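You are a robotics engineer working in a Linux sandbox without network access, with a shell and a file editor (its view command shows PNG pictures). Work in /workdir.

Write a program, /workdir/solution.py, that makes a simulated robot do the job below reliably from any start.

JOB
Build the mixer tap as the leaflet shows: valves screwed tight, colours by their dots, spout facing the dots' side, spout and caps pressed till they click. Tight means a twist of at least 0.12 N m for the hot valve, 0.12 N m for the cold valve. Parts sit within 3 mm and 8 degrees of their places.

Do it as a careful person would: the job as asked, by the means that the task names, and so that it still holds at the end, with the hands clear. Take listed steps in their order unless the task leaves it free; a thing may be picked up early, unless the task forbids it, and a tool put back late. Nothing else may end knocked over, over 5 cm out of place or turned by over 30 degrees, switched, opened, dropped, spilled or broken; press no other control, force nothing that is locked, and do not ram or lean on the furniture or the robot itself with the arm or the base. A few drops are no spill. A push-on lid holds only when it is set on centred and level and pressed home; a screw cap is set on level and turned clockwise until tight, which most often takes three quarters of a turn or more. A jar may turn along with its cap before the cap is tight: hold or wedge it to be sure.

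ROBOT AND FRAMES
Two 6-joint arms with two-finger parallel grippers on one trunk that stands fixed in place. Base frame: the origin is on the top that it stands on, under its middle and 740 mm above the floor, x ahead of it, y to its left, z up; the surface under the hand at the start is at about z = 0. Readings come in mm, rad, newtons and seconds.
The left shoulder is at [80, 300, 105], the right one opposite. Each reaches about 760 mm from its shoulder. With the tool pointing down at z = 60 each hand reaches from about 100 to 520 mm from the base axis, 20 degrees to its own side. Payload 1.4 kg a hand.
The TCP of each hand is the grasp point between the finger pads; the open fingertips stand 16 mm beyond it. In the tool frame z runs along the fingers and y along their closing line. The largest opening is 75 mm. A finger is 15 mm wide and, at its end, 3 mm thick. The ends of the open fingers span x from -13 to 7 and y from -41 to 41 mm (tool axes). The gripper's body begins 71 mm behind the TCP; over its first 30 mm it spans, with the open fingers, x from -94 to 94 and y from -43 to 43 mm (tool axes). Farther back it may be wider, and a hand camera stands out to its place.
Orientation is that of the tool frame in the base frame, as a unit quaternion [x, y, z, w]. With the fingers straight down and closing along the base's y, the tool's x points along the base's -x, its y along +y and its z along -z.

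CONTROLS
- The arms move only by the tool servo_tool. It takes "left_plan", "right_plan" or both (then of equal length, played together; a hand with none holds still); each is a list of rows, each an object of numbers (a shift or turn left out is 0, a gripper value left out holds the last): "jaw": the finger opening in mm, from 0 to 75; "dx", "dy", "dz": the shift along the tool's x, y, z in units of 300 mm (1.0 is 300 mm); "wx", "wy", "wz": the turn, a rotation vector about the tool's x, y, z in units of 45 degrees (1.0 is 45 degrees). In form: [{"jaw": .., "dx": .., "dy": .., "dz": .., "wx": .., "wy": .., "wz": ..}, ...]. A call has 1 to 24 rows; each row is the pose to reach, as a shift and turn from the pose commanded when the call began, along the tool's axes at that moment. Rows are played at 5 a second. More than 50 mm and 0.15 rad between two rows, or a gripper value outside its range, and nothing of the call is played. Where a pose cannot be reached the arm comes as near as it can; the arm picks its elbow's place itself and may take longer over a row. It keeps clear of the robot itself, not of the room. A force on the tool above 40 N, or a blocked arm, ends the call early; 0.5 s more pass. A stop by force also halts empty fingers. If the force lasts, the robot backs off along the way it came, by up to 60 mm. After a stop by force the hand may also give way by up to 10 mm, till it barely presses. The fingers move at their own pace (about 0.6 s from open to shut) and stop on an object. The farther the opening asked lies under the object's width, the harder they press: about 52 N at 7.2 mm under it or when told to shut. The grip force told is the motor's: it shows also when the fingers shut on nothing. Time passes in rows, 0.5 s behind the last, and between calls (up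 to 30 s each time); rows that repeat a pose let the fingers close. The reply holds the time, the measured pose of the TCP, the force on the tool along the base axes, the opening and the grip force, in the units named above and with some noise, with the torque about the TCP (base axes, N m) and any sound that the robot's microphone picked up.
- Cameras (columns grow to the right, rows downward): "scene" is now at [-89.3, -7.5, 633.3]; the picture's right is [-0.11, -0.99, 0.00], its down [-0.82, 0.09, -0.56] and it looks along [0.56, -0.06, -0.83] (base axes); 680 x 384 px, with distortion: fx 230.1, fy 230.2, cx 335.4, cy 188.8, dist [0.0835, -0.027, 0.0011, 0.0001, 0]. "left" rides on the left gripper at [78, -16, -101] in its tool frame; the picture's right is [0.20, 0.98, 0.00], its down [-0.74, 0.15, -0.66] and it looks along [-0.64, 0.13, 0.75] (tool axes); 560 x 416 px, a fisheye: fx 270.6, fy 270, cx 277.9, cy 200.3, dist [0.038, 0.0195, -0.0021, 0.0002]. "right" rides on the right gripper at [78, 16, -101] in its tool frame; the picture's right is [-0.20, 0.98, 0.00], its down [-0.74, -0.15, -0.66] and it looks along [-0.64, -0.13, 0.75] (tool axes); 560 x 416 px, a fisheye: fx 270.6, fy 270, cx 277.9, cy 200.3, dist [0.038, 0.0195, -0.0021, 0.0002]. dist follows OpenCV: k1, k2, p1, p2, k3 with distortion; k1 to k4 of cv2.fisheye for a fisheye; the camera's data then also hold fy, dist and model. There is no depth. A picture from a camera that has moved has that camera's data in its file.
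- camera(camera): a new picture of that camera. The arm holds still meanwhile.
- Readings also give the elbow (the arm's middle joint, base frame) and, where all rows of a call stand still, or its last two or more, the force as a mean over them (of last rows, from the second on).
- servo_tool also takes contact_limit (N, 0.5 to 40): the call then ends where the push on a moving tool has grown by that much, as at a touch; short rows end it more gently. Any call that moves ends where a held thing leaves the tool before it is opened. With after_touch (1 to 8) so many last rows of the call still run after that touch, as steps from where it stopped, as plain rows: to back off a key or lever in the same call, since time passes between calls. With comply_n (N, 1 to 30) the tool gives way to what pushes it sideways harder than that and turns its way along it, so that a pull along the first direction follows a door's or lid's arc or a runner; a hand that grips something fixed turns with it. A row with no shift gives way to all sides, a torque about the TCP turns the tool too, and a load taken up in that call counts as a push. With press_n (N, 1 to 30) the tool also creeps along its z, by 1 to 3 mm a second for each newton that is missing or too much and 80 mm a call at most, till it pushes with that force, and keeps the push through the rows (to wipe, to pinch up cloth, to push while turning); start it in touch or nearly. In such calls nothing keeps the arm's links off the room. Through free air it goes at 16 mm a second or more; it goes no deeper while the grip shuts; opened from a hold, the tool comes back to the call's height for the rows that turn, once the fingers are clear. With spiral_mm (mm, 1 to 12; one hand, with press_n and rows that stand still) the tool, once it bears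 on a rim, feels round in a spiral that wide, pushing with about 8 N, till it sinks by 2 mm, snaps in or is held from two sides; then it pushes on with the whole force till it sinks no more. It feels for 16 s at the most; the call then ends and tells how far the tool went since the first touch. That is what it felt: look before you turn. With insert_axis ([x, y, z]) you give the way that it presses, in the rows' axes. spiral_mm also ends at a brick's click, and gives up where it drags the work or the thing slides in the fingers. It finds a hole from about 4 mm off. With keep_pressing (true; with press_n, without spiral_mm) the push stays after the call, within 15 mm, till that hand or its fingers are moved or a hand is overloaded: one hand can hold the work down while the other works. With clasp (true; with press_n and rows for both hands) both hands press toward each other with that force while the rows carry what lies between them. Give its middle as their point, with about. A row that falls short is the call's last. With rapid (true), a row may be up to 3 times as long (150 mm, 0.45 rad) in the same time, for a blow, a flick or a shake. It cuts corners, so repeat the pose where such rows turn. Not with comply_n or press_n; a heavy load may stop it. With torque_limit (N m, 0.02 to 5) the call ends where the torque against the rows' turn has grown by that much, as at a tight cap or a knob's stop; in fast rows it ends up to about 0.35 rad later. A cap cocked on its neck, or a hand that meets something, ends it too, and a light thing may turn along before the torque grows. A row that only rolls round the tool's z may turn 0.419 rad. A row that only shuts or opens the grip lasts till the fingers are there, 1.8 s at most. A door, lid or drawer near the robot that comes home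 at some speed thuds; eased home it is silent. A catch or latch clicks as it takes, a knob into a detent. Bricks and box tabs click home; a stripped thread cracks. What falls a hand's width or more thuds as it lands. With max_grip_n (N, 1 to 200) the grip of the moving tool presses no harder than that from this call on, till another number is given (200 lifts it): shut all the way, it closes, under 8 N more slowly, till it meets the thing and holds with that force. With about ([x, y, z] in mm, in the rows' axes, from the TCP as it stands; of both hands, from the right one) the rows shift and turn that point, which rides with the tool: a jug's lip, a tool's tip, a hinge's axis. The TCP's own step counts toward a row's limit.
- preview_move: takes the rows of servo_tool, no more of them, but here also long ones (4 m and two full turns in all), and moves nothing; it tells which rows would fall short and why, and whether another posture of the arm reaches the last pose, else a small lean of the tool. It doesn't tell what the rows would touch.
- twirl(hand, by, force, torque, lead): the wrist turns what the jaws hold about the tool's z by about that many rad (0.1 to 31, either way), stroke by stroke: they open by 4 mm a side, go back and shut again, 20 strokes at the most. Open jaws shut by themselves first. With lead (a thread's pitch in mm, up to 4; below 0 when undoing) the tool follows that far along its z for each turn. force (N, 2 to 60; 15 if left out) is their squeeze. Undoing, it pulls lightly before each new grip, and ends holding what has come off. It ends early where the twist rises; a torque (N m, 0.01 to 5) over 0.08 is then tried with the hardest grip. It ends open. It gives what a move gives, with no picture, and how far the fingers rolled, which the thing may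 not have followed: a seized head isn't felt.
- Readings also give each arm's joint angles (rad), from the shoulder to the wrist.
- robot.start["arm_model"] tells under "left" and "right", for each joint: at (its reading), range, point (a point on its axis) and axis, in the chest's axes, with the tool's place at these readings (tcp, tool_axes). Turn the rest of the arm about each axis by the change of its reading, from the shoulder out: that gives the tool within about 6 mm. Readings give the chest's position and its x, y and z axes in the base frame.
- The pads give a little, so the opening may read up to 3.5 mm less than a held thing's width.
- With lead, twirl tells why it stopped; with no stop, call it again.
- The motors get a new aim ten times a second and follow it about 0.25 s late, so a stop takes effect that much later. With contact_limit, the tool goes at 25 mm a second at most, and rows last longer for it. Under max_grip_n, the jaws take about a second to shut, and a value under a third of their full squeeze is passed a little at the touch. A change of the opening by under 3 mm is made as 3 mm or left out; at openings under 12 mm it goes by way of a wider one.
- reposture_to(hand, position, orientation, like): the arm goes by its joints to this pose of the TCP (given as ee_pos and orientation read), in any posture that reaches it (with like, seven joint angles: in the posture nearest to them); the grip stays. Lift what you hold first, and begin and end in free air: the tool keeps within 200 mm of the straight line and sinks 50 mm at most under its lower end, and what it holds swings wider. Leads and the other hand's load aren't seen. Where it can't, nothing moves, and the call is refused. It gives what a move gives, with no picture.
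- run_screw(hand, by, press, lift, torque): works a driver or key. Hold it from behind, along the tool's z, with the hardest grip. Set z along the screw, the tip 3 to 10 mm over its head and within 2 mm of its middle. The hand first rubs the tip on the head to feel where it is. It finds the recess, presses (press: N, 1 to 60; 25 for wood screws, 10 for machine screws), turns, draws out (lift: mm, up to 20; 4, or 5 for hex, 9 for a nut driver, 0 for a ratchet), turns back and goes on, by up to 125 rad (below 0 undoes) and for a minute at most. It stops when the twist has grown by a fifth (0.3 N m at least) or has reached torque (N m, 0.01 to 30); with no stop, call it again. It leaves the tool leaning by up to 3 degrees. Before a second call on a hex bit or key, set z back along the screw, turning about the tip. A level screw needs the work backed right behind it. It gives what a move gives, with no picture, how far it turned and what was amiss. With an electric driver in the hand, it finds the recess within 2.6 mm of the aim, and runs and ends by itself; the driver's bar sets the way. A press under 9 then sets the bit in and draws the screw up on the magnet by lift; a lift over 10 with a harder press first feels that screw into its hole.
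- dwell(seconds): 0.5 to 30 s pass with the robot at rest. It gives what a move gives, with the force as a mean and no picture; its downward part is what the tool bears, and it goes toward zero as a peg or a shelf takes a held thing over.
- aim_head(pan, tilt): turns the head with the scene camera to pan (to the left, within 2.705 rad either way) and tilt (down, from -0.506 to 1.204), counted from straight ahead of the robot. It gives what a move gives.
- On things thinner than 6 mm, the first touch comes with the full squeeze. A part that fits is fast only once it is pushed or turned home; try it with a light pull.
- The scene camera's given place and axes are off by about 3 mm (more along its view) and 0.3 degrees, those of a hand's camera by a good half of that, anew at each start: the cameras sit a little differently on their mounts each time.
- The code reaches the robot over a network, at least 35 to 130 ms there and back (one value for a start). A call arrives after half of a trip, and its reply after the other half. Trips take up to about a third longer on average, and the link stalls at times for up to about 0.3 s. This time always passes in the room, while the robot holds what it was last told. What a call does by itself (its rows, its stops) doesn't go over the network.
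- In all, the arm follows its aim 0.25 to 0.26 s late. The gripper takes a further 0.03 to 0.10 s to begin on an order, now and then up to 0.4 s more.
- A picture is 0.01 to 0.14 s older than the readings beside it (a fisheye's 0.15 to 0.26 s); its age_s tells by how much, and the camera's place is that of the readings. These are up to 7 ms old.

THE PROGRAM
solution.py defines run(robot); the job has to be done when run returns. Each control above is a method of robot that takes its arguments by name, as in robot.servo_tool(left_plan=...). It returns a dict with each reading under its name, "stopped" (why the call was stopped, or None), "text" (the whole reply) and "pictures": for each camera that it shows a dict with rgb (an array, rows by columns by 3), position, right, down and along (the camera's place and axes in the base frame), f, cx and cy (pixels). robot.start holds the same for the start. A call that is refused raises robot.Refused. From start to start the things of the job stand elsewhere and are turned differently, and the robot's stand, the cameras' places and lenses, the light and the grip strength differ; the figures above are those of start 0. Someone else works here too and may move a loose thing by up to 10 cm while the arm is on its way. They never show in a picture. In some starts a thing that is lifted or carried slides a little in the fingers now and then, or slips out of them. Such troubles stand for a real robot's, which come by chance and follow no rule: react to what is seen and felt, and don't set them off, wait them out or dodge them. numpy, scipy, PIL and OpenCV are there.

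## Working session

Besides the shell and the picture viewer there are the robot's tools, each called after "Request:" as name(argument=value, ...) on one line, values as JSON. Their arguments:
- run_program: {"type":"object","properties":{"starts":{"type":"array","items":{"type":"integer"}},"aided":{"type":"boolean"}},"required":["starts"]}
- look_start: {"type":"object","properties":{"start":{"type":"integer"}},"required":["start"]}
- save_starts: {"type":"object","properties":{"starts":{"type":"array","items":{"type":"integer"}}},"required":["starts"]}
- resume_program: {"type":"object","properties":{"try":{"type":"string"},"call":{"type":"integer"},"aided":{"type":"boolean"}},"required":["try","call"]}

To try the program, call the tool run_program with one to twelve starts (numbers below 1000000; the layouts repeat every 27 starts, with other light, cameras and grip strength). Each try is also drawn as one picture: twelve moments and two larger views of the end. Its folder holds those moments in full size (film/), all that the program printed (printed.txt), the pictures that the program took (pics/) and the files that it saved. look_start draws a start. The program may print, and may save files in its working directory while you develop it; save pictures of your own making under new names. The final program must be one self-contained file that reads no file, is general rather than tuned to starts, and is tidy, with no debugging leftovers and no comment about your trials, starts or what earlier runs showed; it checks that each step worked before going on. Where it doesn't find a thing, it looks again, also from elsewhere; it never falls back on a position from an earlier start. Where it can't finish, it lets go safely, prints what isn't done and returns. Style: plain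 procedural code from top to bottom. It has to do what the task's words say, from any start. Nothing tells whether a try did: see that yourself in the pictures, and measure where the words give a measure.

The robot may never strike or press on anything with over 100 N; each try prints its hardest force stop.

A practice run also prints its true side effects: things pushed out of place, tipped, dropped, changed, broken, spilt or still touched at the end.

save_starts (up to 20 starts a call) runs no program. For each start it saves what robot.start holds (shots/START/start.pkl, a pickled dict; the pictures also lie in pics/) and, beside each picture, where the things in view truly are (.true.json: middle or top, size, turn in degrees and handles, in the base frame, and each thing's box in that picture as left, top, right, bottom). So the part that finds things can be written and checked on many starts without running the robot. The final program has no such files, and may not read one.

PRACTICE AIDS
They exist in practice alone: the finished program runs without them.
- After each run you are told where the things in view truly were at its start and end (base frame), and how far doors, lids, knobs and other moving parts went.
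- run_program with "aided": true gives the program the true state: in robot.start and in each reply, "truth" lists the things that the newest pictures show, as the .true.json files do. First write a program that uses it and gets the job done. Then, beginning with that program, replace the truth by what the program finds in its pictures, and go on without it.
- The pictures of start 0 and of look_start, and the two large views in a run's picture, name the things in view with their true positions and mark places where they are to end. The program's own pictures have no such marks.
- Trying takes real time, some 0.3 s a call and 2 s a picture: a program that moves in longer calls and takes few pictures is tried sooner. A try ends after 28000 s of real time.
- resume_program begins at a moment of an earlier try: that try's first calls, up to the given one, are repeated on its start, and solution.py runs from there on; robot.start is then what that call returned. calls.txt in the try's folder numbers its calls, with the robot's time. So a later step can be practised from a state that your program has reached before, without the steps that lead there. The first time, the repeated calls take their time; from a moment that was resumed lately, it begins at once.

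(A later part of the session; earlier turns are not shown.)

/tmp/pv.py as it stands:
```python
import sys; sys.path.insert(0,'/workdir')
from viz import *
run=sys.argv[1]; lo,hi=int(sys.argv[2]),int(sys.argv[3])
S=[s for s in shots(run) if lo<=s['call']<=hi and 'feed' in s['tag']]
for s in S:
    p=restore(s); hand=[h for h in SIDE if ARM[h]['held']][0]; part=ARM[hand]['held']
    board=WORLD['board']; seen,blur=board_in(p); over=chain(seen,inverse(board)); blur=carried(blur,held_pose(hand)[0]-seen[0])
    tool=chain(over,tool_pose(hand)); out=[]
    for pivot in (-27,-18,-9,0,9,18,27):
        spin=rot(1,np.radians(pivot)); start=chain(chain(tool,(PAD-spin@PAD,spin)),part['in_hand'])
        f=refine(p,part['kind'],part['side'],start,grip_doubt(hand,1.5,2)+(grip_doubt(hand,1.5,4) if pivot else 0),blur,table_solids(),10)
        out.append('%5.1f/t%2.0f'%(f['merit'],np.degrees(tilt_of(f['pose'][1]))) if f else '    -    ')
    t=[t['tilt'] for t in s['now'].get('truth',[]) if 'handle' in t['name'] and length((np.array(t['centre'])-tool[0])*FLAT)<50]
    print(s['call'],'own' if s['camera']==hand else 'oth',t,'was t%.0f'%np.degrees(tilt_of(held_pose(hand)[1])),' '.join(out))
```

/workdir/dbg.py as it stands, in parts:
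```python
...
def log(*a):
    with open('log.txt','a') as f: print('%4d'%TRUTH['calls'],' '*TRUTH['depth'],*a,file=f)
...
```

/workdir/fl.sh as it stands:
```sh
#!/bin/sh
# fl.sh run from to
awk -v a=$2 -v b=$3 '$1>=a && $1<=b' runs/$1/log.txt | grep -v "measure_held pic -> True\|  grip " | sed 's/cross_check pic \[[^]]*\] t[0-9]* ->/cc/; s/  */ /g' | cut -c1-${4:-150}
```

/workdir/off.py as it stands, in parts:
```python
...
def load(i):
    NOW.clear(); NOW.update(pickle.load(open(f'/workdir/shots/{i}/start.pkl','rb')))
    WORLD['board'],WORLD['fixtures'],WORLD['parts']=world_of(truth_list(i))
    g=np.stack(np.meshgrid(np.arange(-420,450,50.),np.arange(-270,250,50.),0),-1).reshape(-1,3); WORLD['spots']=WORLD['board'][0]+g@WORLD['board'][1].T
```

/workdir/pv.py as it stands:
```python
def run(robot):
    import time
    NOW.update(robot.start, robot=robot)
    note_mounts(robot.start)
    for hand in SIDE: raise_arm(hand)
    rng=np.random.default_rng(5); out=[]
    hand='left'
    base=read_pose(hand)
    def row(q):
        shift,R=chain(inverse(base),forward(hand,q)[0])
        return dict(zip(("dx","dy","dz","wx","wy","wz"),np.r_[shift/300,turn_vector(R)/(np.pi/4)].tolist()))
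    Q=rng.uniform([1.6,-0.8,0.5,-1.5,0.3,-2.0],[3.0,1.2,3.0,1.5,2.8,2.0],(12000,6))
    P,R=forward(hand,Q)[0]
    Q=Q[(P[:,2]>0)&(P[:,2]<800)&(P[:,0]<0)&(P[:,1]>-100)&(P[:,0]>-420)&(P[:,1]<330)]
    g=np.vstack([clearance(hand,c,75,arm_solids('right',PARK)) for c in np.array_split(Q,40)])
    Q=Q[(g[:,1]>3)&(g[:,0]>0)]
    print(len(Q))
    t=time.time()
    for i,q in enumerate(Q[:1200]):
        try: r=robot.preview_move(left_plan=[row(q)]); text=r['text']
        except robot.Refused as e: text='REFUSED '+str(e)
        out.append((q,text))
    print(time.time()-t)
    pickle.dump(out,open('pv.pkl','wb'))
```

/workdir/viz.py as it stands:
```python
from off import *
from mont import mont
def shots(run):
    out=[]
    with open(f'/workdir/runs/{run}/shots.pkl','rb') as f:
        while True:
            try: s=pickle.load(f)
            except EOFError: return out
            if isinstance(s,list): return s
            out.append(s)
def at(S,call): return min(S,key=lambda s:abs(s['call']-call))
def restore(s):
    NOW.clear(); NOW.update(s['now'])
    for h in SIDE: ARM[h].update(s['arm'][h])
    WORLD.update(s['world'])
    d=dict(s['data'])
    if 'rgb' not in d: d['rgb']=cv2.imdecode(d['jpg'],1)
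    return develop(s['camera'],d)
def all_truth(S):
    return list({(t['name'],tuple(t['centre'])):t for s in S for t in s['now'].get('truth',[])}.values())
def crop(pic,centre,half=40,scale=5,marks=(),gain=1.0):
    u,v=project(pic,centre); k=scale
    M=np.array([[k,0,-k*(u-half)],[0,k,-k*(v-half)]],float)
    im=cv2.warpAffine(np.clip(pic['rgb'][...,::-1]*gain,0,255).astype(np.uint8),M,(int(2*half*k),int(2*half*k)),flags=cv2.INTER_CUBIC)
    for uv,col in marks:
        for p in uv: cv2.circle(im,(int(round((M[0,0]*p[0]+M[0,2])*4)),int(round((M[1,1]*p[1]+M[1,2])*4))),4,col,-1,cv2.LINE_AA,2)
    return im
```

Request:
run_program(starts=[127,128,129,130,131,132,133,134,135,136,137,138], aided=true)

```text
start 127: the program ran to its end; ended at 1591 s after 808 calls; force stops 0; side effects: none; picture: runs/074_start127/film.png
truly, at the start (base frame, mm): valve cover middle [240.0, 601.0, 13.0], turned 163.0 degrees; cross handle middle [447.0, 580.0, 9.0], turned 102.0 degrees; valve cover middle [27.0, 119.0, 13.0], turned -149.0 degrees; cross handle middle [213.0, -47.0, 9.0], turned -73.0 degrees; hot valve middle [327.0, 418.0, 11.0], turned 159.0 degrees; index cap middle [374.0, -137.0, 6.0], turned 39.0 degrees; cold valve middle [384.0, 645.0, 11.0], turned 179.0 degrees; index cap middle [287.0, 739.0, 6.0], turned 59.0 degrees; spout middle [357.0, 60.0, 88.0], turned -90.0 degrees; tap leaflet middle [563.0, 303.0, 133.0], turned -87.0 degrees
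truly, at the end (base frame, mm): valve cover middle [250.0, 335.0, 75.0], turned -167.0 degrees; cross handle middle [250.0, 185.0, 97.0], turned 92.0 degrees; valve cover middle [250.0, 185.0, 75.0], turned 122.0 degrees; cross handle middle [250.0, 335.0, 97.0], turned 89.0 degrees; index cap middle [250.0, 335.0, 113.0], turned 130.0 degrees; index cap middle [250.0, 185.0, 113.0], turned -73.0 degrees; spout middle [207.0, 260.0, 123.0], turned -90.0 degrees
The tap is built.

start 128: the program ran to its end; ended at 1530 s after 817 calls; force stops 0; side effects: none; picture: runs/074_start128/film.png
truly, at the start (base frame, mm): valve cover middle [293.0, 299.0, 13.0], turned -89.0 degrees; cross handle middle [473.0, 81.0, 9.0], turned -53.0 degrees; valve cover middle [197.0, -92.0, 13.0], turned 34.0 degrees; cross handle middle [228.0, 170.0, 9.0], turned 17.0 degrees; hot valve middle [658.0, 224.0, 11.0], turned 3.0 degrees; index cap middle [153.0, -6.0, 6.0], turned 172.0 degrees; cold valve middle [412.0, 373.0, 11.0], turned -34.0 degrees; index cap middle [400.0, 543.0, 6.0], turned 36.0 degrees; spout middle [295.0, -69.0, 88.0], turned -135.0 degrees; tap leaflet middle [694.0, 19.0, 133.0], turned -142.0 degrees
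truly, at the end (base frame, mm): valve cover middle [414.0, 201.0, 75.0], turned -118.0 degrees; cross handle middle [308.0, 96.0, 97.0], turned -132.0 degrees; valve cover middle [308.0, 95.0, 75.0], turned 48.0 degrees; cross handle middle [414.0, 202.0, 98.0], turned -46.0 degrees; index cap middle [414.0, 202.0, 113.0], turned -70.0 degrees; index cap middle [308.0, 95.0, 113.0], turned -129.0 degrees; spout middle [331.0, 179.0, 123.0], turned -135.0 degrees
The tap is built.

start 129: the program ran to its end; ended at 1724 s after 858 calls; force stops 0; side effects: none; picture: runs/074_start129/film.png
truly, at the start (base frame, mm): valve cover middle [569.0, 309.0, 13.0], turned 151.0 degrees; cross handle middle [235.0, 176.0, 9.0], turned 179.0 degrees; valve cover middle [346.0, -48.0, 13.0], turned 90.0 degrees; cross handle middle [105.0, 156.0, 9.0], turned 91.0 degrees; hot valve middle [498.0, 104.0, 11.0], turned 24.0 degrees; index cap middle [-41.0, -125.0, 6.0], turned 128.0 degrees; cold valve middle [607.0, 135.0, 11.0], turned 136.0 degrees; index cap middle [559.0, 392.0, 6.0], turned 138.0 degrees; spout middle [224.0, -139.0, 88.0], turned -135.0 degrees; tap leaflet middle [497.0, -186.0, 133.0], turned -143.0 degrees
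truly, at the end (base frame, mm): valve cover middle [343.0, 131.0, 75.0], turned 151.0 degrees; cross handle middle [343.0, 131.0, 97.0], turned -132.0 degrees; valve cover middle [236.0, 25.0, 75.0], turned 180.0 degrees; cross handle middle [237.0, 24.0, 97.0], turned 47.0 degrees; index cap middle [343.0, 131.0, 113.0], turned 97.0 degrees; index cap middle [237.0, 25.0, 113.0], turned 4.0 degrees; spout middle [260.0, 108.0, 123.0], turned -136.0 degrees
The tap is built.

start 130: the program ran to its end; ended at 1398 s after 682 calls; force stops 0; side effects: none; picture: runs/074_start130/film.png
truly, at the start (base frame, mm): valve cover middle [639.0, 321.0, 13.0], turned 62.0 degrees; cross handle middle [468.0, 494.0, 9.0], turned -2.0 degrees; valve cover middle [160.0, -34.0, 13.0], turned 105.0 degrees; cross handle middle [354.0, -54.0, 9.0], turned -161.0 degrees; hot valve middle [315.0, 275.0, 11.0], turned 111.0 degrees; index cap middle [69.0, -149.0, 6.0], turned 7.0 degrees; cold valve middle [431.0, 318.0, 11.0], turned 84.0 degrees; index cap middle [611.0, 450.0, 6.0], turned -106.0 degrees; spout middle [260.0, -104.0, 88.0], turned -135.0 degrees; tap leaflet middle [593.0, -114.0, 133.0], turned -131.0 degrees
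truly, at the end (base frame, mm): valve cover middle [272.0, 60.0, 75.0], turned 92.0 degrees; cross handle middle [379.0, 166.0, 97.0], turned -137.0 degrees; valve cover middle [379.0, 166.0, 75.0], turned -105.0 degrees; cross handle middle [273.0, 60.0, 97.0], turned 133.0 degrees; index cap middle [378.0, 166.0, 113.0], turned 52.0 degrees; index cap middle [272.0, 60.0, 113.0], turned 104.0 degrees; spout middle [295.0, 144.0, 123.0], turned -135.0 degrees
The tap is built.

start 131: the program ran to its end; ended at 1739 s after 869 calls; force stops 0; side effects: none; picture: runs/074_start131/film.png
truly, at the start (base frame, mm): valve cover middle [139.0, 516.0, 13.0], turned 179.0 degrees; cross handle middle [-33.0, 482.0, 9.0], turned -53.0 degrees; valve cover middle [150.0, -43.0, 13.0], turned 99.0 degrees; cross handle middle [358.0, -25.0, 9.0], turned -117.0 degrees; hot valve middle [364.0, 358.0, 11.0], turned -154.0 degrees; index cap middle [273.0, 12.0, 6.0], turned -137.0 degrees; cold valve middle [399.0, 534.0, 11.0], turned -139.0 degrees; index cap middle [214.0, 589.0, 6.0], turned -88.0 degrees; spout middle [357.0, 110.0, 88.0], turned -90.0 degrees; tap leaflet middle [582.0, 222.0, 133.0], turned -89.0 degrees
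truly, at the end (base frame, mm): valve cover middle [250.0, 385.0, 75.0], turned 55.0 degrees; cross handle middle [250.0, 235.0, 97.0], turned -93.0 degrees; valve cover middle [250.0, 235.0, 75.0], turned 23.0 degrees; cross handle middle [250.0, 385.0, 97.0], turned -93.0 degrees; index cap middle [250.0, 385.0, 113.0], turned -137.0 degrees; index cap middle [250.0, 235.0, 113.0], turned -133.0 degrees; spout middle [207.0, 311.0, 123.0], turned -92.0 degrees
The tap is built.

start 132: the program ran to its end; ended at 5054 s after 1766 calls; force stops 1, the hardest at 42 N; side effects: mixer cold cap on the floor; picture: runs/074_start132/film.png
truly, at the start (base frame, mm): valve cover middle [192.0, 381.0, 13.0], turned 164.0 degrees; cross handle middle [255.0, 542.0, 9.0], turned 3.0 degrees; valve cover middle [126.0, -73.0, 13.0], turned -8.0 degrees; cross handle middle [331.0, 141.0, 9.0], turned 31.0 degrees; hot valve middle [423.0, 371.0, 11.0], turned 29.0 degrees; index cap middle [-66.0, 85.0, 6.0], turned -144.0 degrees; cold valve middle [354.0, 463.0, 11.0], turned 0.0 degrees; index cap middle [444.0, 448.0, 6.0], turned -147.0 degrees; spout middle [189.0, 37.0, 88.0], turned -135.0 degrees; tap leaflet middle [446.0, 2.0, 133.0], turned -139.0 degrees
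truly, at the end (base frame, mm): valve cover middle [201.0, 202.0, 75.0], turned 75.0 degrees; cross handle middle [201.0, 202.0, 97.0], turned -162.0 degrees; valve cover middle [307.0, 307.0, 75.0], turned 75.0 degrees; cross handle middle [308.0, 307.0, 97.0], turned 43.0 degrees; index cap middle [308.0, 308.0, 113.0], turned -14.0 degrees; spout middle [189.0, 37.0, 88.0], turned -135.0 degrees
Not done: the cold cap, the spout

start 133: the program ran to its end; ended at 1273 s after 707 calls; force stops 0; side effects: none; picture: runs/074_start133/film.png
truly, at the start (base frame, mm): valve cover middle [500.0, 117.0, 13.0], turned -80.0 degrees; cross handle middle [191.0, 219.0, 9.0], turned -7.0 degrees; valve cover middle [158.0, -64.0, 13.0], turned -77.0 degrees; cross handle middle [405.0, 22.0, 9.0], turned 159.0 degrees; hot valve middle [567.0, 97.0, 11.0], turned 43.0 degrees; index cap middle [145.0, -162.0, 6.0], turned -146.0 degrees; cold valve middle [638.0, 188.0, 11.0], turned -130.0 degrees; index cap middle [551.0, 341.0, 6.0], turned -47.0 degrees; spout middle [260.0, -104.0, 88.0], turned -135.0 degrees; tap leaflet middle [587.0, -131.0, 133.0], turned -136.0 degrees
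truly, at the end (base frame, mm): valve cover middle [378.0, 166.0, 75.0], turned -138.0 degrees; cross handle middle [378.0, 166.0, 97.0], turned 44.0 degrees; valve cover middle [273.0, 61.0, 75.0], turned -13.0 degrees; cross handle middle [272.0, 60.0, 97.0], turned -138.0 degrees; index cap middle [378.0, 166.0, 113.0], turned 170.0 degrees; index cap middle [272.0, 60.0, 113.0], turned -93.0 degrees; spout middle [295.0, 144.0, 123.0], turned -135.0 degrees
The tap is built.

start 134: the program ran to its end; ended at 1983 s after 906 calls; force stops 1, the hardest at 47 N; side effects: none; picture: runs/074_start134/film.png
truly, at the start (base frame, mm): valve cover middle [517.0, 583.0, 13.0], turned 24.0 degrees; cross handle middle [402.0, 92.0, 9.0], turned -82.0 degrees; valve cover middle [330.0, 49.0, 13.0], turned 24.0 degrees; cross handle middle [280.0, -14.0, 9.0], turned 140.0 degrees; hot valve middle [496.0, 173.0, 11.0], turned -5.0 degrees; index cap middle [51.0, -80.0, 6.0], turned -153.0 degrees; cold valve middle [650.0, 177.0, 11.0], turned -119.0 degrees; index cap middle [487.0, 513.0, 6.0], turned 34.0 degrees; spout middle [224.0, -69.0, 88.0], turned -135.0 degrees; tap leaflet middle [520.0, -88.0, 133.0], turned -138.0 degrees
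truly, at the end (base frame, mm): valve cover middle [237.0, 95.0, 75.0], turned -124.0 degrees; cross handle middle [343.0, 201.0, 97.0], turned -133.0 degrees; valve cover middle [343.0, 202.0, 75.0], turned 82.0 degrees; cross handle middle [237.0, 95.0, 97.0], turned -133.0 degrees; index cap middle [343.0, 202.0, 113.0], turned -138.0 degrees; index cap middle [237.0, 95.0, 113.0], turned -27.0 degrees; spout middle [260.0, 179.0, 123.0], turned -135.0 degrees
The tap is built.

start 135: the program ran to its end; ended at 1608 s after 853 calls; force stops 0; side effects: none; picture: runs/074_start135/film.png
truly, at the start (base frame, mm): valve cover middle [269.0, 278.0, 13.0], turned -43.0 degrees; cross handle middle [773.0, 263.0, 9.0], turned 146.0 degrees; valve cover middle [363.0, 332.0, 13.0], turned 164.0 degrees; cross handle middle [153.0, 114.0, 9.0], turned 32.0 degrees; hot valve middle [514.0, 249.0, 11.0], turned -153.0 degrees; index cap middle [148.0, -147.0, 6.0], turned 49.0 degrees; cold valve middle [562.0, 321.0, 11.0], turned -90.0 degrees; index cap middle [496.0, 410.0, 6.0], turned -43.0 degrees; spout middle [295.0, -69.0, 88.0], turned -135.0 degrees; tap leaflet middle [565.0, 35.0, 133.0], turned -139.0 degrees
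truly, at the end (base frame, mm): valve cover middle [413.0, 202.0, 75.0], turned -133.0 degrees; cross handle middle [308.0, 95.0, 97.0], turned 45.0 degrees; valve cover middle [308.0, 96.0, 75.0], turned 75.0 degrees; cross handle middle [414.0, 202.0, 97.0], turned 132.0 degrees; index cap middle [414.0, 202.0, 113.0], turned 47.0 degrees; index cap middle [308.0, 95.0, 113.0], turned 137.0 degrees; spout middle [330.0, 179.0, 123.0], turned -135.0 degrees
The tap is built.

start 136: the program ran to its end; ended at 1511 s after 803 calls; force stops 0; side effects: none; picture: runs/074_start136/film.png
truly, at the start (base frame, mm): valve cover middle [399.0, 325.0, 13.0], turned -24.0 degrees; cross handle middle [599.0, 221.0, 9.0], turned -46.0 degrees; valve cover middle [303.0, -82.0, 13.0], turned -9.0 degrees; cross handle middle [175.0, 197.0, 9.0], turned -112.0 degrees; hot valve middle [396.0, 221.0, 11.0], turned -8.0 degrees; index cap middle [-62.0, -72.0, 6.0], turned 146.0 degrees; cold valve middle [477.0, 367.0, 11.0], turned -41.0 degrees; index cap middle [525.0, 437.0, 6.0], turned -129.0 degrees; spout middle [189.0, -104.0, 88.0], turned -135.0 degrees; tap leaflet middle [565.0, -37.0, 133.0], turned -131.0 degrees
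truly, at the end (base frame, mm): valve cover middle [307.0, 166.0, 75.0], turned -84.0 degrees; cross handle middle [201.0, 61.0, 98.0], turned -46.0 degrees; valve cover middle [202.0, 60.0, 75.0], turned 0.0 degrees; cross handle middle [308.0, 166.0, 97.0], turned -47.0 degrees; index cap middle [308.0, 166.0, 113.0], turned 159.0 degrees; index cap middle [202.0, 60.0, 113.0], turned -158.0 degrees; spout middle [224.0, 143.0, 123.0], turned -135.0 degrees
The tap is built.

start 137: the program ran to its end; ended at 1353 s after 746 calls; force stops 0; side effects: none; picture: runs/074_start137/film.png
truly, at the start (base frame, mm): valve cover middle [204.0, 343.0, 13.0], turned -14.0 degrees; valve cover middle [393.0, 363.0, 13.0], turned 147.0 degrees; cross handle middle [152.0, -65.0, 9.0], turned -36.0 degrees; hot valve middle [491.0, 320.0, 11.0], turned -56.0 degrees; index cap middle [153.0, 24.0, 6.0], turned 124.0 degrees; cold valve middle [648.0, 328.0, 11.0], turned 115.0 degrees; index cap middle [429.0, 450.0, 6.0], turned -3.0 degrees; spout middle [260.0, -33.0, 88.0], turned -135.0 degrees; tap leaflet middle [604.0, 28.0, 133.0], turned -137.0 degrees
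truly, at the end (base frame, mm): valve cover middle [378.0, 236.0, 75.0], turned 30.0 degrees; cross handle middle [272.0, 131.0, 97.0], turned 131.0 degrees; valve cover middle [272.0, 131.0, 75.0], turned 86.0 degrees; cross handle middle [379.0, 237.0, 97.0], turned 43.0 degrees; index cap middle [272.0, 131.0, 113.0], turned -49.0 degrees; spout middle [295.0, 214.0, 123.0], turned -136.0 degrees
The tap is built.

start 138: the program ran to its end; ended at 1836 s after 892 calls; force stops 0; side effects: none; picture: runs/074_start138/film.png
truly, at the start (base frame, mm): valve cover middle [266.0, 515.0, 13.0], turned -18.0 degrees; cross handle middle [192.0, 396.0, 9.0], turned -83.0 degrees; valve cover middle [82.0, 38.0, 13.0], turned 178.0 degrees; cross handle middle [324.0, 97.0, 9.0], turned -170.0 degrees; hot valve middle [326.0, 392.0, 11.0], turned -126.0 degrees; index cap middle [14.0, -175.0, 6.0], turned 123.0 degrees; cold valve middle [563.0, 352.0, 11.0], turned -64.0 degrees; index cap middle [588.0, 456.0, 6.0], turned 50.0 degrees; spout middle [189.0, -33.0, 88.0], turned -135.0 degrees; tap leaflet middle [530.0, 37.0, 133.0], turned -145.0 degrees
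truly, at the end (base frame, mm): valve cover middle [201.0, 131.0, 75.0], turned -70.0 degrees; cross handle middle [307.0, 237.0, 97.0], turned 134.0 degrees; valve cover middle [308.0, 237.0, 75.0], turned -121.0 degrees; cross handle middle [202.0, 131.0, 97.0], turned 133.0 degrees; index cap middle [308.0, 237.0, 113.0], turned 138.0 degrees; index cap middle [202.0, 131.0, 113.0], turned -57.0 degrees; spout middle [224.0, 214.0, 123.0], turned -135.0 degrees
The tap is built.
```

```bash
cd /workdir; n=$(grep "mount cap cold" runs/074_start132/log.txt | awk '{print $1}'); ./fl.sh 074_start132 $n $((n+160)) 190 | grep -v refit | head -110; grep -B8 -A3 "passed its limit" runs/074_start134/log.txt | sed 's/  */ /g' | cut -c1-170
```

```text
 683 look_at [309.6 308.3 121.5] 130 210 -> pic 
 683 off_seat pic handle [309.6 308.3 88.5] t0 [0.40, 0.40, 0.60] 0.50 [-0.7 -0.5 -0.3 -0.2 0. 0.2 0.3 0.5 0.7] -> [-0.08, -0.027, 0.3] 
 683 square_up -> True 
 683 parts [' spout [221.6 4.5 7. ] t0', 'cold cap [445.7 451.3 0.2] t0']
 683 mount cap cold
 683 plan_for [cold cap [445.7 451.3 0.2] t0] cold -> [cold cap [445.7 451.3 0.2] t0, plan left w19 j37 s-0.4 tool [440.5 451.3 19.5] lean 19] 
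 683 pick_up cold cap [445.7 451.3 0.2] t0 plan left w19 j37 s-0.4 tool [440.5 451.3 19.5] lean 19
 691 lower left [441. 448.6 20.1] t160 6 [-0.3 -0. 0.9] 8 -> True at [440.7 448.5 19.6] F [0.5 0.9 1.8] w 36.9
 695 measure_held -> True shift [-0.9 0.1 -0.8] turn [-0.1 0.3 0. ]
 695 pick_up -> True 
 695 put_in_place left cold False
 695 feed left [ 75. -0. 106.5] t0
 699 observe own -> sd 2.0 b0.3 foot [ 76.3 -0.5 122.3] t0.3 y119.6 [ 77.7 -2.4 129. ] y-28 t0
 701 watch -> True eye [319. -16. 326.]
 702 observe oth -> sd 1.2 b0.9 foot [ 77.4 -1.7 123.4] t0.2 y119.7 [ 77.7 -2.4 129. ] y-28 t0
 705 observe own -> sd 1.2 b0.3 foot [ 74.6 -0.1 118.7] t0.3 y120.3 [ 74.9 -0.9 124. ] y-27 t1
 706 observe oth -> sd 1.0 b0.9 foot [ 75. -0.6 119.2] t0.4 y120.3 [ 74.9 -0.9 124. ] y-27 t1
 712 lower left [201.3 203.4 128.1] t160 -> False at [201.3 203. 128.4] F [-2.1 2.5 18.9] w 17.9
 715 lower left [201.3 203.3 121.6] t160 3 -> True at [204.9 201.6 121.6] F [-2.4 2.4 24.4] w 17.9
 718 observe own -> None b0.3 foot [ 72.5 7.6 107.6] t0.4 y120.1 [ 72.1 7.6 114. ] y-16 t38
 719 observe oth -> None b1.0 foot [ 72.5 7.6 107.6] t0.4 y120.1 [ 72.1 7.6 114. ] y-16 t38
 719 nudge_up
 722 observe own -> None b0.3 foot [ 75.4 0.5 120.3] t1.0 y120.0 [ 74.2 1.2 122. ] y-15 t40
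 723 observe oth -> sd 1.1 b1.0 foot [ 75.4 -0.6 120.6] t1.3 y120.0 [ 74.9 0.5 122. ] y-15 t40
 728 lower left [202.8 202.6 123.7] t160 -> False at [203.8 202.6 125.4] F [-3.1 0.6 14.4] w 17.9
 731 STOP stopped in row 2 (left hand): the force on the tool passed its limit at 42 N (the readings are from after the stop); the commanded pose is now the measured one 
 731 at stop [('at [204.1 201.9 124.8] F [-0.5 0.5 9.2] w 17.9', [-0.03, -0.09, -0.01])]
 731 lower left [202.8 202.6 117.2] t160 3 -> False at [204.1 201.9 124.8] F [-0.5 0.5 9.2] w 17.9
 734 observe own -> None b0.3 foot [ 74.8 0.1 116.2] t0.4 y119.8 [ 74.2 1.2 118. ] y-15 t37
 735 observe oth -> None b0.9 foot [ 74.8 0.1 116.2] t0.4 y119.8 [ 74.2 1.2 118. ] y-15 t37
 735 nudge_up
 738 observe own -> None b0.3 foot [ 74.1 0.8 120.5] t0.5 y119.8 [ 74.9 1.9 126. ] y-15 t37
 739 observe oth -> sd 1.2 b0.9 foot [ 73.9 2.5 120.3] t0.8 y119.8 [ 74.2 2.6 126. ] y-15 t37
 741 observe own -> None b0.3 foot [ 75.1 0. 119. ] t0.4 y120.1 [ 74.9 -0.9 124. ] y-14 t39
 742 observe oth -> sd 1.1 b1.0 foot [ 74.8 0.4 119.1] t0.7 y120.1 [ 74.9 -0.9 124. ] y-14 t39
 749 lower left [200.8 203.6 127.1] t160 -> True at [201.8 202.8 127.1] F [ 0.3 -1.1 1.8] w 17.9
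 754 lower left [200.8 203.6 120.6] t160 3 -> False at [201.4 203.5 121.7] F [-4.6 0.9 35.7] w 17.9
 758 observe own -> None b0.3 foot [ 74.7 1.1 113.5] t0.5 y119.8 [ 74.9 0.5 119. ] y-15 t37
 759 observe oth -> None b1.0 foot [ 74.7 1.1 113.5] t0.5 y119.8 [ 74.9 0.5 119. ] y-15 t37
 759 nudge_up
 762 observe own -> sd 2.4 b0.3 foot [ 76.1 -6.1 121.3] t18.6 y120.3 [ 76.3 -3.8 127. ] y-14 t38
 763 observe oth -> sd 1.3 b0.9 foot [ 74.8 -4.3 120. ] t17.0 y120.3 [ 76.3 -3.8 127. ] y-14 t38
 764 watch -> True eye [324. 36. 278.]
 765 observe oth -> None b0.9 foot [ 74.8 -4.1 120.2] t16.9 y120.3 [ 76.3 -3.8 127. ] y-14 t38
 767 watch -> True eye [331. 76. 183.]
 768 observe oth -> None b3.5 foot [ 74.8 -4. 120.3] t16.9 y120.3 [ 76.3 -3.8 127. ] y-14 t38
 768 feed -> False 
 769 feed left [ 75. -0. 106.5] t0
 773 observe own -> sd 3.5 b0.5 foot [ 79. -5. 123.4] t25.5 y135.4 [ 78.4 -1.7 128. ] y-4 t22
 774 observe oth -> None b3.4 foot [ 79. -5. 123.4] t25.5 y135.4 [ 78.4 -1.7 128. ] y-4 t22
 775 watch -> True eye [350. 32. 271.]
 776 observe oth -> sd 1.4 b1.1 foot [ 78.3 -4.2 122.7] t25.1 y135.4 [ 79.1 -2.4 128. ] y-4 t22
 777 watch -> True eye [366. 50. 250.]
 778 observe oth -> None b1.4 foot [ 78.3 -4.2 122.6] t25.1 y135.4 [ 79.1 -2.4 128. ] y-4 t22
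 778 feed -> False 
 779 feed left [ 75. -0. 106.5] t0
 783 observe own -> sd 2.7 b1.3 foot [ 77.1 0.5 122.7] t1.1 y134.9 [ 78.4 1.2 129. ] y-6 t3
 784 observe oth -> None b1.5 foot [ 77.1 0.5 122.7] t1.1 y134.9 [ 78.4 1.2 129. ] y-6 t3
 786 watch -> True eye [ 60. 220. 253.]
 787 observe oth -> sd 1.2 b1.4 foot [ 75.5 2.3 122.4] t0.8 y134.9 [ 78.4 1.2 129. ] y-6 t3
 789 watch -> True eye [107. 62. 269.]
 790 observe oth -> sd 0.7 b0.3 foot [ 75.5 3.1 122.3] t0.2 y135.0 [ 78.4 1.2 129. ] y-6 t4
 796 lower left [193.5 199.3 120.9] t120 -> True at [193.6 199.8 121. ] F [ 0.1 -0.6 1.7] w 17.9
 799 lower left [191.7 200.3 114.4] t120 3 -> False at [197.8 201.9 119.2] F [-3.1 0.7 9.4] w 17.9
 802 observe own -> None b1.3 foot [ 71.2 3.1 110.5] t0.6 y135.4 [ 74.9 1.9 119. ] y-6 t1
 803 observe oth -> sd 0.8 b0.3 foot [ 71.5 3.5 109.8] t0.6 y135.3 [ 74.9 1.9 119. ] y-6 t1
 803 feed -> True 
 805 press_home left cold cap [204.6 201.3 106.5] t0
 806 push at [198.3 201.1 119.7] F [-1.3 0.8 8.2] w 17.9 turn [-0.3 -2.7 0.8]
 807 push at [199.3 201.2 119.6] F [-2.5 -1.4 7.4] w 17.9 turn [-0.2 -2.7 0.9]
 808 push at [200. 201.3 119.4] F [-2.4 1.1 11.1] w 17.9 turn [-0. -3. 1.1]
 809 push at [200.4 201.4 119.3] F [-2.3 0.6 9.2] w 17.9 turn [ 0.1 -3.5 1.2]
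 810 push at [202.7 201.8 117.4] F [-2.9 -0.6 11.7] w 17.9 turn [-0.3 -4.2 1.7]
 811 push at [204.2 202.1 115.8] F [0. 1. 9.2] w 17.9 turn [-0.3 -5.4 2.1]
 812 push at [206.6 202.1 112.5] F [-5.2 3.1 18.6] w 17.9 turn [-0.8 -6.6 2.5]
 813 push at [207.1 202.2 112.6] F [-2.8 0.9 16.5] w 17.9 turn [-1.3 -7.2 3.4]
 814 push at [208.2 203.2 110.7] F [-6.3 4. 21.5] w 17.9 turn [-1.2 -8.3 3.7]
 815 push at [207.9 203.2 111.7] F [-2.7 2.7 18.9] w 17.9 turn [-2. -9.4 4.2]
 816 push at [208.7 205.1 109.9] F [-9.2 1.4 25.1] w 17.9 turn [-2. -9.9 4.7]
 817 push at [207.4 205. 111.4] F [ 1.9 3.4 18.3] w 17.9 turn [ -2.4 -11.6 5. ]
 818 push at [212.1 204.7 108.3] F [-1.8 1.1 20.5] w 17.9 turn [ -3.5 -12.6 6.1]
 819 push at [211.7 201.5 112.1] F [ 4.2 -0.8 10.7] w 17.9 turn [ -3.9 -11.4 5.6]
 820 push at [208.5 200.2 114.1] F [7.1 1.4 8.2] w 17.9 turn [-3.1 -9.6 4.3]
 821 push at [205.8 201.6 115.4] F [ 4.5 -2.3 4.6] w 17.9 turn [-2.7 -6.9 3. ]
 821 press_home -> None at [205.8 201.6 115.4] F [ 4.5 -2.3 4.6] w 17.9
 823 SOUND heard: thud, thud
 823 put_in_place -> None 
 824 off_seat pic cold cap [204.6 201.3 106.5] t0 -> None 
 827 look_at [204.6 201.3 112.5] 150 220 cold cap [204.6 201.3 106.5] t0 -> pic 
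 827 off_seat pic cold cap [204.6 201.3 106.5] t0 -> None 
 830 look_at [204.6 201.3 112.5] 200 280 cold cap [204.6 201.3 106.5] t0 -> pic 
 830 off_seat pic cold cap [204.6 201.3 106.5] t0 -> None 
 832 look_at [264.2 165.3 0. ] 240 330 -> pic 
 834 look_at [228.9 130. 0. ] 240 330 -> pic 
 837 look_at [158.2 271.4 0. ] 240 330 -> pic 
 839 look_at [299.6 200.7 0. ] 240 330 -> pic 
 841 look_at [122.8 306.7 0. ] 240 330 -> pic 
 462 observe oth -> sd 0.6 b0.6 foot [76.6 -2.1 59.8] t0.8 y120.1 [77. -3.9 96. ] y-61 t2
 462 nudge_up
 465 observe own -> sd 0.7 b0.4 foot [76.9 -3.2 68.3] t0.9 y119.6 [ 78.4 -5.3 104. ] y-62 t1
 466 observe oth -> sd 0.5 b0.5 foot [77. -3.3 68.3] t0.8 y119.6 [ 79.1 -4.6 104. ] y-62 t1
 470 observe own -> sd 0.6 b0.6 foot [74.7 0.1 68.4] t0.1 y120.0 [ 77. -2.5 104. ] y-62 t1
 471 observe oth -> sd 0.4 b0.5 foot [74.9 -0.1 68.4] t0.1 y120.0 [ 77. -2.5 104. ] y-62 t1
 475 lower left [229.4 98.6 86.4] t107 -> True at [230. 98.9 86.7] F [-1.1 -0.5 -1. ] w 24.1
 478 lower left [229.4 98.4 71.4] t107 3 -> False at [231.6 97.9 83.9] F [-5.4 3.9 7.7] w 24.1
 479 STOP stopped in row 10 (left hand): the force on the tool passed its limit at 47 N (the readings are from after the stop); the commanded pose is now the measured one
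 479 at stop [('at [230.1 98.2 71. ] F [-3. 5.9 7.4] w 24.1', [0.3, 1.49, -0.11])]
 479 PRESS spiral at [230.1 98.2 71. ] F [-3. 5.9 7.4] w 24.1 ['the left tool went since the first touch: [-1.5, 0.2, -13.4]', 'stops so far: 1, the hardest at 47 N', 'st
 480 grip 24.1 at [230.1 98.2 71. ] F [-3.9 5.9 7.7] w 24.1
 482 observe own -> sd 1.4 b0.6 foot [77.1 0.8 47.7] t0.1 y119.6 [77. -2.5 85. ] y-58 t1
 483 observe oth -> sd 0.6 b0.6 foot [77.5 0.3 47.6] t0.5 y119.6 [77. -2.5 85. ] y-58 t1
```

```bash
cd /workdir && cat > st.py <<'E'
import re,glob,sys,numpy as np,collections
np.set_printoptions(precision=1,suppress=True,linewidth=200)
num=lambda s:np.array([float(x) for x in re.findall(r'-?\d+\.?\d*',s)])
T=[]
for f in sorted(sum([glob.glob('runs/%s_*/log.txt'%r) for r in sys.argv[1:]],[])):
    L=open(f).read().split('\n'); kind=None; cur=None; obs=[]; n=0
    for l in L:
        m=re.match(r' *(\d+) +(.*)',l)
        if not m: continue
        c,t=int(m[1]),m[2]
        if re.match(r'mount (valve|cover|handle|cap|spout)',t): kind=t.split()[1]; n=0
        if t.startswith('feed ') and '->' not in t: infeed=True; obs=[]; cur=None
        if t.startswith('observe'):
            o=dict(sd=float(re.search(r'sd (\S+)',t)[1]) if ' sd ' in t else None,foot=num(re.search(r'foot \[(.*?)\]',t)[1]),own='own' in t[:12])
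            (cur['after'] if cur and len(cur['F'])==2 else obs).append(o)
        if t.startswith('lower') and obs and (cur is None or len(cur['F'])<2):
            if cur is None: cur=dict(run=f[5:-8],call=c,kind=kind,n=n,before=obs,F=[],ok=[],after=[],fed=False,push=[],click=False); T.append(cur); n+=1
            cur['F'].append(num(re.search(r'F \[(.*?)\]',t)[1])); cur['ok'].append('-> True' in t)
        if t.startswith('nudge_up'): cur=None; obs=[]
        if t.startswith('feed ->'):
            if cur: cur['fed']='True' in t
            obs=[]
        if t.startswith('push at') and cur: cur['push'].append(np.r_[num(re.search(r'at \[(.*?)\]',t)[1]),num(re.search(r'F \[(.*?)\]',t)[1])])
        if 'snap' in t and cur: cur['click']=True
        if t.startswith('put_in_place ->'): cur=None; obs=[]
T=[t for t in T if len(t['F'])==2]
import pickle; pickle.dump(T,open('/tmp/T.pkl','wb'))
for k in ('valve','cover','handle','cap','spout'):
    A=[t for t in T if t['kind']==k]; first=[t for t in A if t['n']==0]
    print(k,len(first),'first ok %.2f'%np.mean([t['fed'] for t in first]),'trials',len(A))
    for fed in (True,False):
        B=[t for t in A if t['fed']==fed]
        if B: print('   fed',fed,len(B),'F1z',np.percentile([t['F'][0][2] for t in B],[50,75,90,97,100]),'F2z',np.percentile([t['F'][1][2] for t in B],[10,50,75,90,97,100]))
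E
python3 st.py 054 055 056 057 058 059 060 061 062 064 072 073 074; python3 - <<'E'
import pickle,numpy as np
np.set_printoptions(precision=1,suppress=True,linewidth=200)
T=[t for t in pickle.load(open('/tmp/T.pkl','rb')) if t['kind']=='cap']
for t in T:
    sd=[o['sd'] for o in t['before'] if o['sd']]; a=t['after'][-1]['foot'] if t['after'] else np.zeros(3); lat=np.hypot(abs(a[0])-75,a[1]) if t['after'] else 0
    P=np.array(t['push']); ex=np.hypot(*(P[:,:2]-P[0,:2]).T).max() if len(P) else 0; dz=P[0,2]-P[:,2].min() if len(P) else 0
    if not t['fed'] or not t['click'] or lat>2.2 or ex>4 or t['F'][0][2]>8:
        print(t['run'],t['call'],'n',t['n'],'sd',sd[-1:],'F',t['F'][0][2],t['F'][1][2],t['ok'],'lat %.1f z %.1f'%(lat,a[2]),'fed',t['fed'],'click',t['click'],'ex %.1f dz %.1f n %d'%(ex,dz,len(P)))
G=[t for t in T if t['fed'] and t['click'] and t['after']]
print(len(G),np.percentile([np.hypot(abs(t['after'][-1]['foot'][0])-75,t['after'][-1]['foot'][1]) for t in G],[50,75,90,97,100]),np.percentile([t['after'][-1]['foot'][2] for t in G],[0,10,50,75,90,97,100]))
for lo,hi in ((0,.65),(.65,.85),(.85,1.05),(1.05,1.3),(1.3,9)):
    B=[t for t in T if t['n']==0 and lo<([o['sd'] for o in t['before'] if o['sd']] or [8])[-1]<=hi]; print(lo,hi,len(B),np.mean([t['fed'] and t['click'] for t in B]))
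E
```

```text
valve 134 first ok 0.64 trials 208
   fed True 131 F1z [0.  0.5 1.  1.2 3.9] F2z [ 0.4  3.5  6.2  8.5 10.5 12.6]
   fed False 77 F1z [0.1 0.8 1.6 2.6 5.7] F2z [ 5.   7.7  8.9  9.7 10.7 13.9]
cover 130 first ok 0.97 trials 133
   fed True 128 F1z [0.3 0.8 1.1 1.4 2. ] F2z [ 5.3 10.3 12.9 15.2 17.5 21.4]
   fed False 5 F1z [0.7 0.7 4.8 6.8 7.6] F2z [ 3.8  6.7  9.7 18.6 22.7 24.5]
handle 129 first ok 0.91 trials 164
   fed True 125 F1z [0.  0.4 0.8 1.  2.1] F2z [ 5.7 10.9 13.6 15.5 16.9 20.9]
   fed False 39 F1z [0.4 0.9 1.  1.6 1.8] F2z [ 4.5  9.5 12.1 16.1 18.2 19. ]
cap 127 first ok 0.94 trials 135
   fed True 126 F1z [0.7 1.2 1.8 2.1 2.7] F2z [ 9.6 13.4 15.7 18.4 19.6 20.9]
   fed False 9 F1z [ 1.5  9.  15.3 17.8 18.9] F2z [10.2 12.7 15.8 26.7 33.  35.7]
spout 63 first ok 0.54 trials 125
   fed True 65 F1z [-0.8 -0.4 -0.1  0.6  1.6] F2z [-1.2 -0.4  0.1  3.4  7.6  8.8]
   fed False 60 F1z [-0.6 -0.1  0.7  2.  10.5] F2z [ 3.9  6.7  7.4  8.1  8.8 13.1]
054_start69 496 n 0 sd [0.6] F 2.0 10.4 [True, False] lat 0.3 z 107.5 fed True click True ex 4.4 dz 13.6 n 16
054_start72 623 n 0 sd [0.7] F 1.4 10.4 [True, True] lat 1.4 z 110.2 fed False click False ex 0.0 dz 0.0 n 0
054_start72 692 n 0 sd [0.9] F 1.1 10.7 [True, False] lat 0.6 z 110.0 fed False click False ex 0.0 dz 0.0 n 0
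054_start76 679 n 0 sd [0.7] F 0.4 15.0 [True, True] lat 0.5 z 110.1 fed False click False ex 0.0 dz 0.0 n 0
057_start82 884 n 0 sd [1.1] F 1.4 13.9 [True, False] lat 2.2 z 106.0 fed True click True ex 1.3 dz 0.8 n 6
058_start90 510 n 0 sd [1.0] F 0.3 15.6 [True, False] lat 3.3 z 105.4 fed True click True ex 0.7 dz 3.5 n 9
060_start78 673 n 0 sd [0.8] F 1.5 11.6 [True, True] lat 0.3 z 110.3 fed False click False ex 0.0 dz 0.0 n 0
062_start95 660 n 0 sd [0.9] F -1.6 15.8 [True, False] lat 3.1 z 106.8 fed True click True ex 1.1 dz 1.0 n 6
062_start96 698 n 0 sd [0.8] F 0.6 12.7 [True, True] lat 0.6 z 110.3 fed False click False ex 0.0 dz 0.0 n 0
062_start97 676 n 0 sd [0.7] F 0.4 10.9 [True, True] lat 0.7 z 107.3 fed True click True ex 4.7 dz 11.6 n 15
072_start102 810 n 0 sd [1.9] F 9.0 15.8 [False, True] lat 0.0 z 0.0 fed False click False ex 0.0 dz 0.0 n 0
073_start117 687 n 0 sd [0.9] F 2.4 20.3 [True, True] lat 2.8 z 106.0 fed True click True ex 1.6 dz 5.7 n 11
074_start128 717 n 0 sd [1.0] F 0.7 16.1 [True, False] lat 2.3 z 105.3 fed True click True ex 0.5 dz 0.0 n 2
074_start131 714 n 0 sd [0.7] F 0.6 16.7 [True, True] lat 2.9 z 104.9 fed True click True ex 0.5 dz 0.0 n 2
074_start132 712 n 0 sd [1.0] F 18.9 24.4 [False, True] lat 8.0 z 107.6 fed False click False ex 0.0 dz 0.0 n 0
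074_start132 728 n 1 sd [1.1] F 14.4 9.2 [False, False] lat 0.2 z 116.2 fed False click False ex 0.0 dz 0.0 n 0
074_start132 749 n 2 sd [1.1] F 1.8 35.7 [True, False] lat 1.1 z 113.5 fed False click False ex 0.0 dz 0.0 n 0
074_start132 796 n 3 sd [0.7] F 1.7 9.4 [True, False] lat 4.9 z 109.8 fed True click False ex 14.3 dz 11.4 n 16
074_start137 603 n 0 sd [0.9] F 1.1 18.3 [True, False] lat 2.3 z 105.3 fed True click True ex 0.5 dz 0.4 n 4
110 [0.5 0.9 2.  2.7 3.3] [103.9 105.8 107.7 108.7 109.3 109.6 109.8]
0 0.65 26 1.0
0.65 0.85 52 0.9230769230769231
0.85 1.05 35 0.9428571428571428
1.05 1.3 13 1.0
1.3 9 1 0.0
```

```bash
cd /workdir && sed -i 's/for pivot in (-27,-18,-9,0,9,18,27)/for pivot in (-56,-42,-28,-14,0,14,28,42,56)/; s/grip_doubt(hand,1.5,4) if/grip_doubt(hand,3,5) if/; s/table_solids(),10)/table_solids(),14)/; s/.handle. in t/"cap" in t/' /tmp/pv.py && python3 /tmp/pv.py 074_start132 695 803; python3 - <<'E'
import pickle,numpy as np
np.set_printoptions(precision=1,suppress=True,linewidth=200)
for k in('cap','spout'):
  T=[t for t in pickle.load(open('/tmp/T.pkl','rb')) if t['kind']==k and t['click'] and t['push']]
  for w in (2,3,3.5,4):
    print(k,w,len(T),np.percentile([np.linalg.norm((np.array(t['push'])[:,:3]-t['push'][0][:3])*[w,w,1],axis=1).max() for t in T],[50,90,97,100]))
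E
```

```text
698 own [0] was t0     -         -         -         -       8.6/t 0  11.4/t 6     -         -         -    
699 own [0] was t0     -         -         -         -      10.0/t 0  11.7/t 6     -         -         -    
702 oth [0] was t0     -         -       5.9/t26  10.8/t12  11.1/t 0  10.4/t14     -         -         -    
705 own [1] was t0     -         -         -       7.2/t15     -      10.5/t 7     -         -         -    
706 oth [1] was t0     -      10.7/t41   8.6/t29   9.1/t13  10.5/t 0   9.3/t13  10.8/t26     -         -    
718 own [38] was t1     -         -         -         -         -         -         -         -         -    
719 oth [38] was t1     -       5.6/t42     -         -         -         -       6.4/t28   7.4/t41     -    
722 own [40] was t1     -         -         -         -         -         -         -         -         -    
723 oth [40] was t1     -      10.0/t41   7.5/t29   7.0/t12   8.3/t 1   7.7/t14     -       5.3/t42     -    
734 own [37] was t1     -         -         -         -         -         -         -         -         -    
735 oth [37] was t1     -       8.8/t41   7.9/t30     -         -       8.2/t14   9.1/t27   8.0/t40     -    
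738 own [37] was t1     -         -         -         -         -         -         -         -         -    
739 oth [37] was t1     -       6.5/t43  12.2/t29   9.5/t15     -       7.5/t13     -       6.9/t41     -    
741 own [39] was t0     -         -         -         -         -         -         -         -         -    
742 oth [39] was t0     -       9.5/t41   8.6/t28   9.0/t13     -       7.2/t14   9.4/t28   6.8/t41     -    
758 own [37] was t0     -         -         -         -         -         -         -         -         -    
759 oth [37] was t0     -       5.5/t41   5.9/t29   5.1/t13   6.0/t 0   7.8/t16   9.5/t29   9.6/t42   5.7/t54
762 own [38] was t1     -         -         -         -         -         -         -       8.6/t41     -    
763 oth [38] was t18   4.4/t39  10.3/t22   7.5/t11     -         -       4.6/t31     -         -         -    
765 oth [38] was t17     -       5.6/t25     -         -       5.0/t17   7.9/t31   9.2/t44     -         -    
768 oth [38] was t17     -         -         -         -       4.9/t17   7.0/t33   5.4/t40     -         -    
772 own [22] was t0     -         -         -         -         -         -      10.4/t25     -         -    
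773 own [22] was t0     -         -         -         -         -         -      10.6/t25     -         -    
774 oth [22] was t25     -         -         -         -         -         -         -         -       5.4/t82
776 oth [22] was t25     -         -         -       5.9/t12   5.6/t25     -         -         -       6.1/t81
778 oth [22] was t25     -         -         -       5.0/t11     -         -         -         -         -    
782 own [3] was t1     -         -         -      12.5/t 8   9.3/t 1     -         -         -         -    
783 own [3] was t1     -         -         -         -       9.2/t 1     -         -         -         -    
784 oth [3] was t2     -         -         -         -         -         -         -         -         -    
787 oth [3] was t2     -         -         -      13.5/t10  11.8/t 1   9.4/t14     -      12.3/t45  14.7/t59
790 oth [4] was t1     -         -       7.3/t26   8.6/t13  10.9/t 1   7.5/t15     -         -         -    
802 own [1] was t1     -         -         -         -         -         -         -         -         -    
803 oth [1] was t1     -         -       6.4/t26   8.6/t12   8.3/t 1   5.4/t15     -         -         -    
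cap 2 110 [ 2.7  7.5  9.9 16.1]
cap 3 110 [ 3.3  8.3 11.9 18.8]
cap 3.5 110 [ 3.6  8.8 13.2 20.4]
cap 4 110 [ 4.   9.3 14.6 22. ]
spout 2 56 [11.1 18.6 22.4 24.3]
spout 3 56 [12.5 21.7 23.9 29.9]
spout 3.5 56 [13.7 24.  24.9 33.1]
spout 4 56 [14.2 25.9 27.1 36.4]
```

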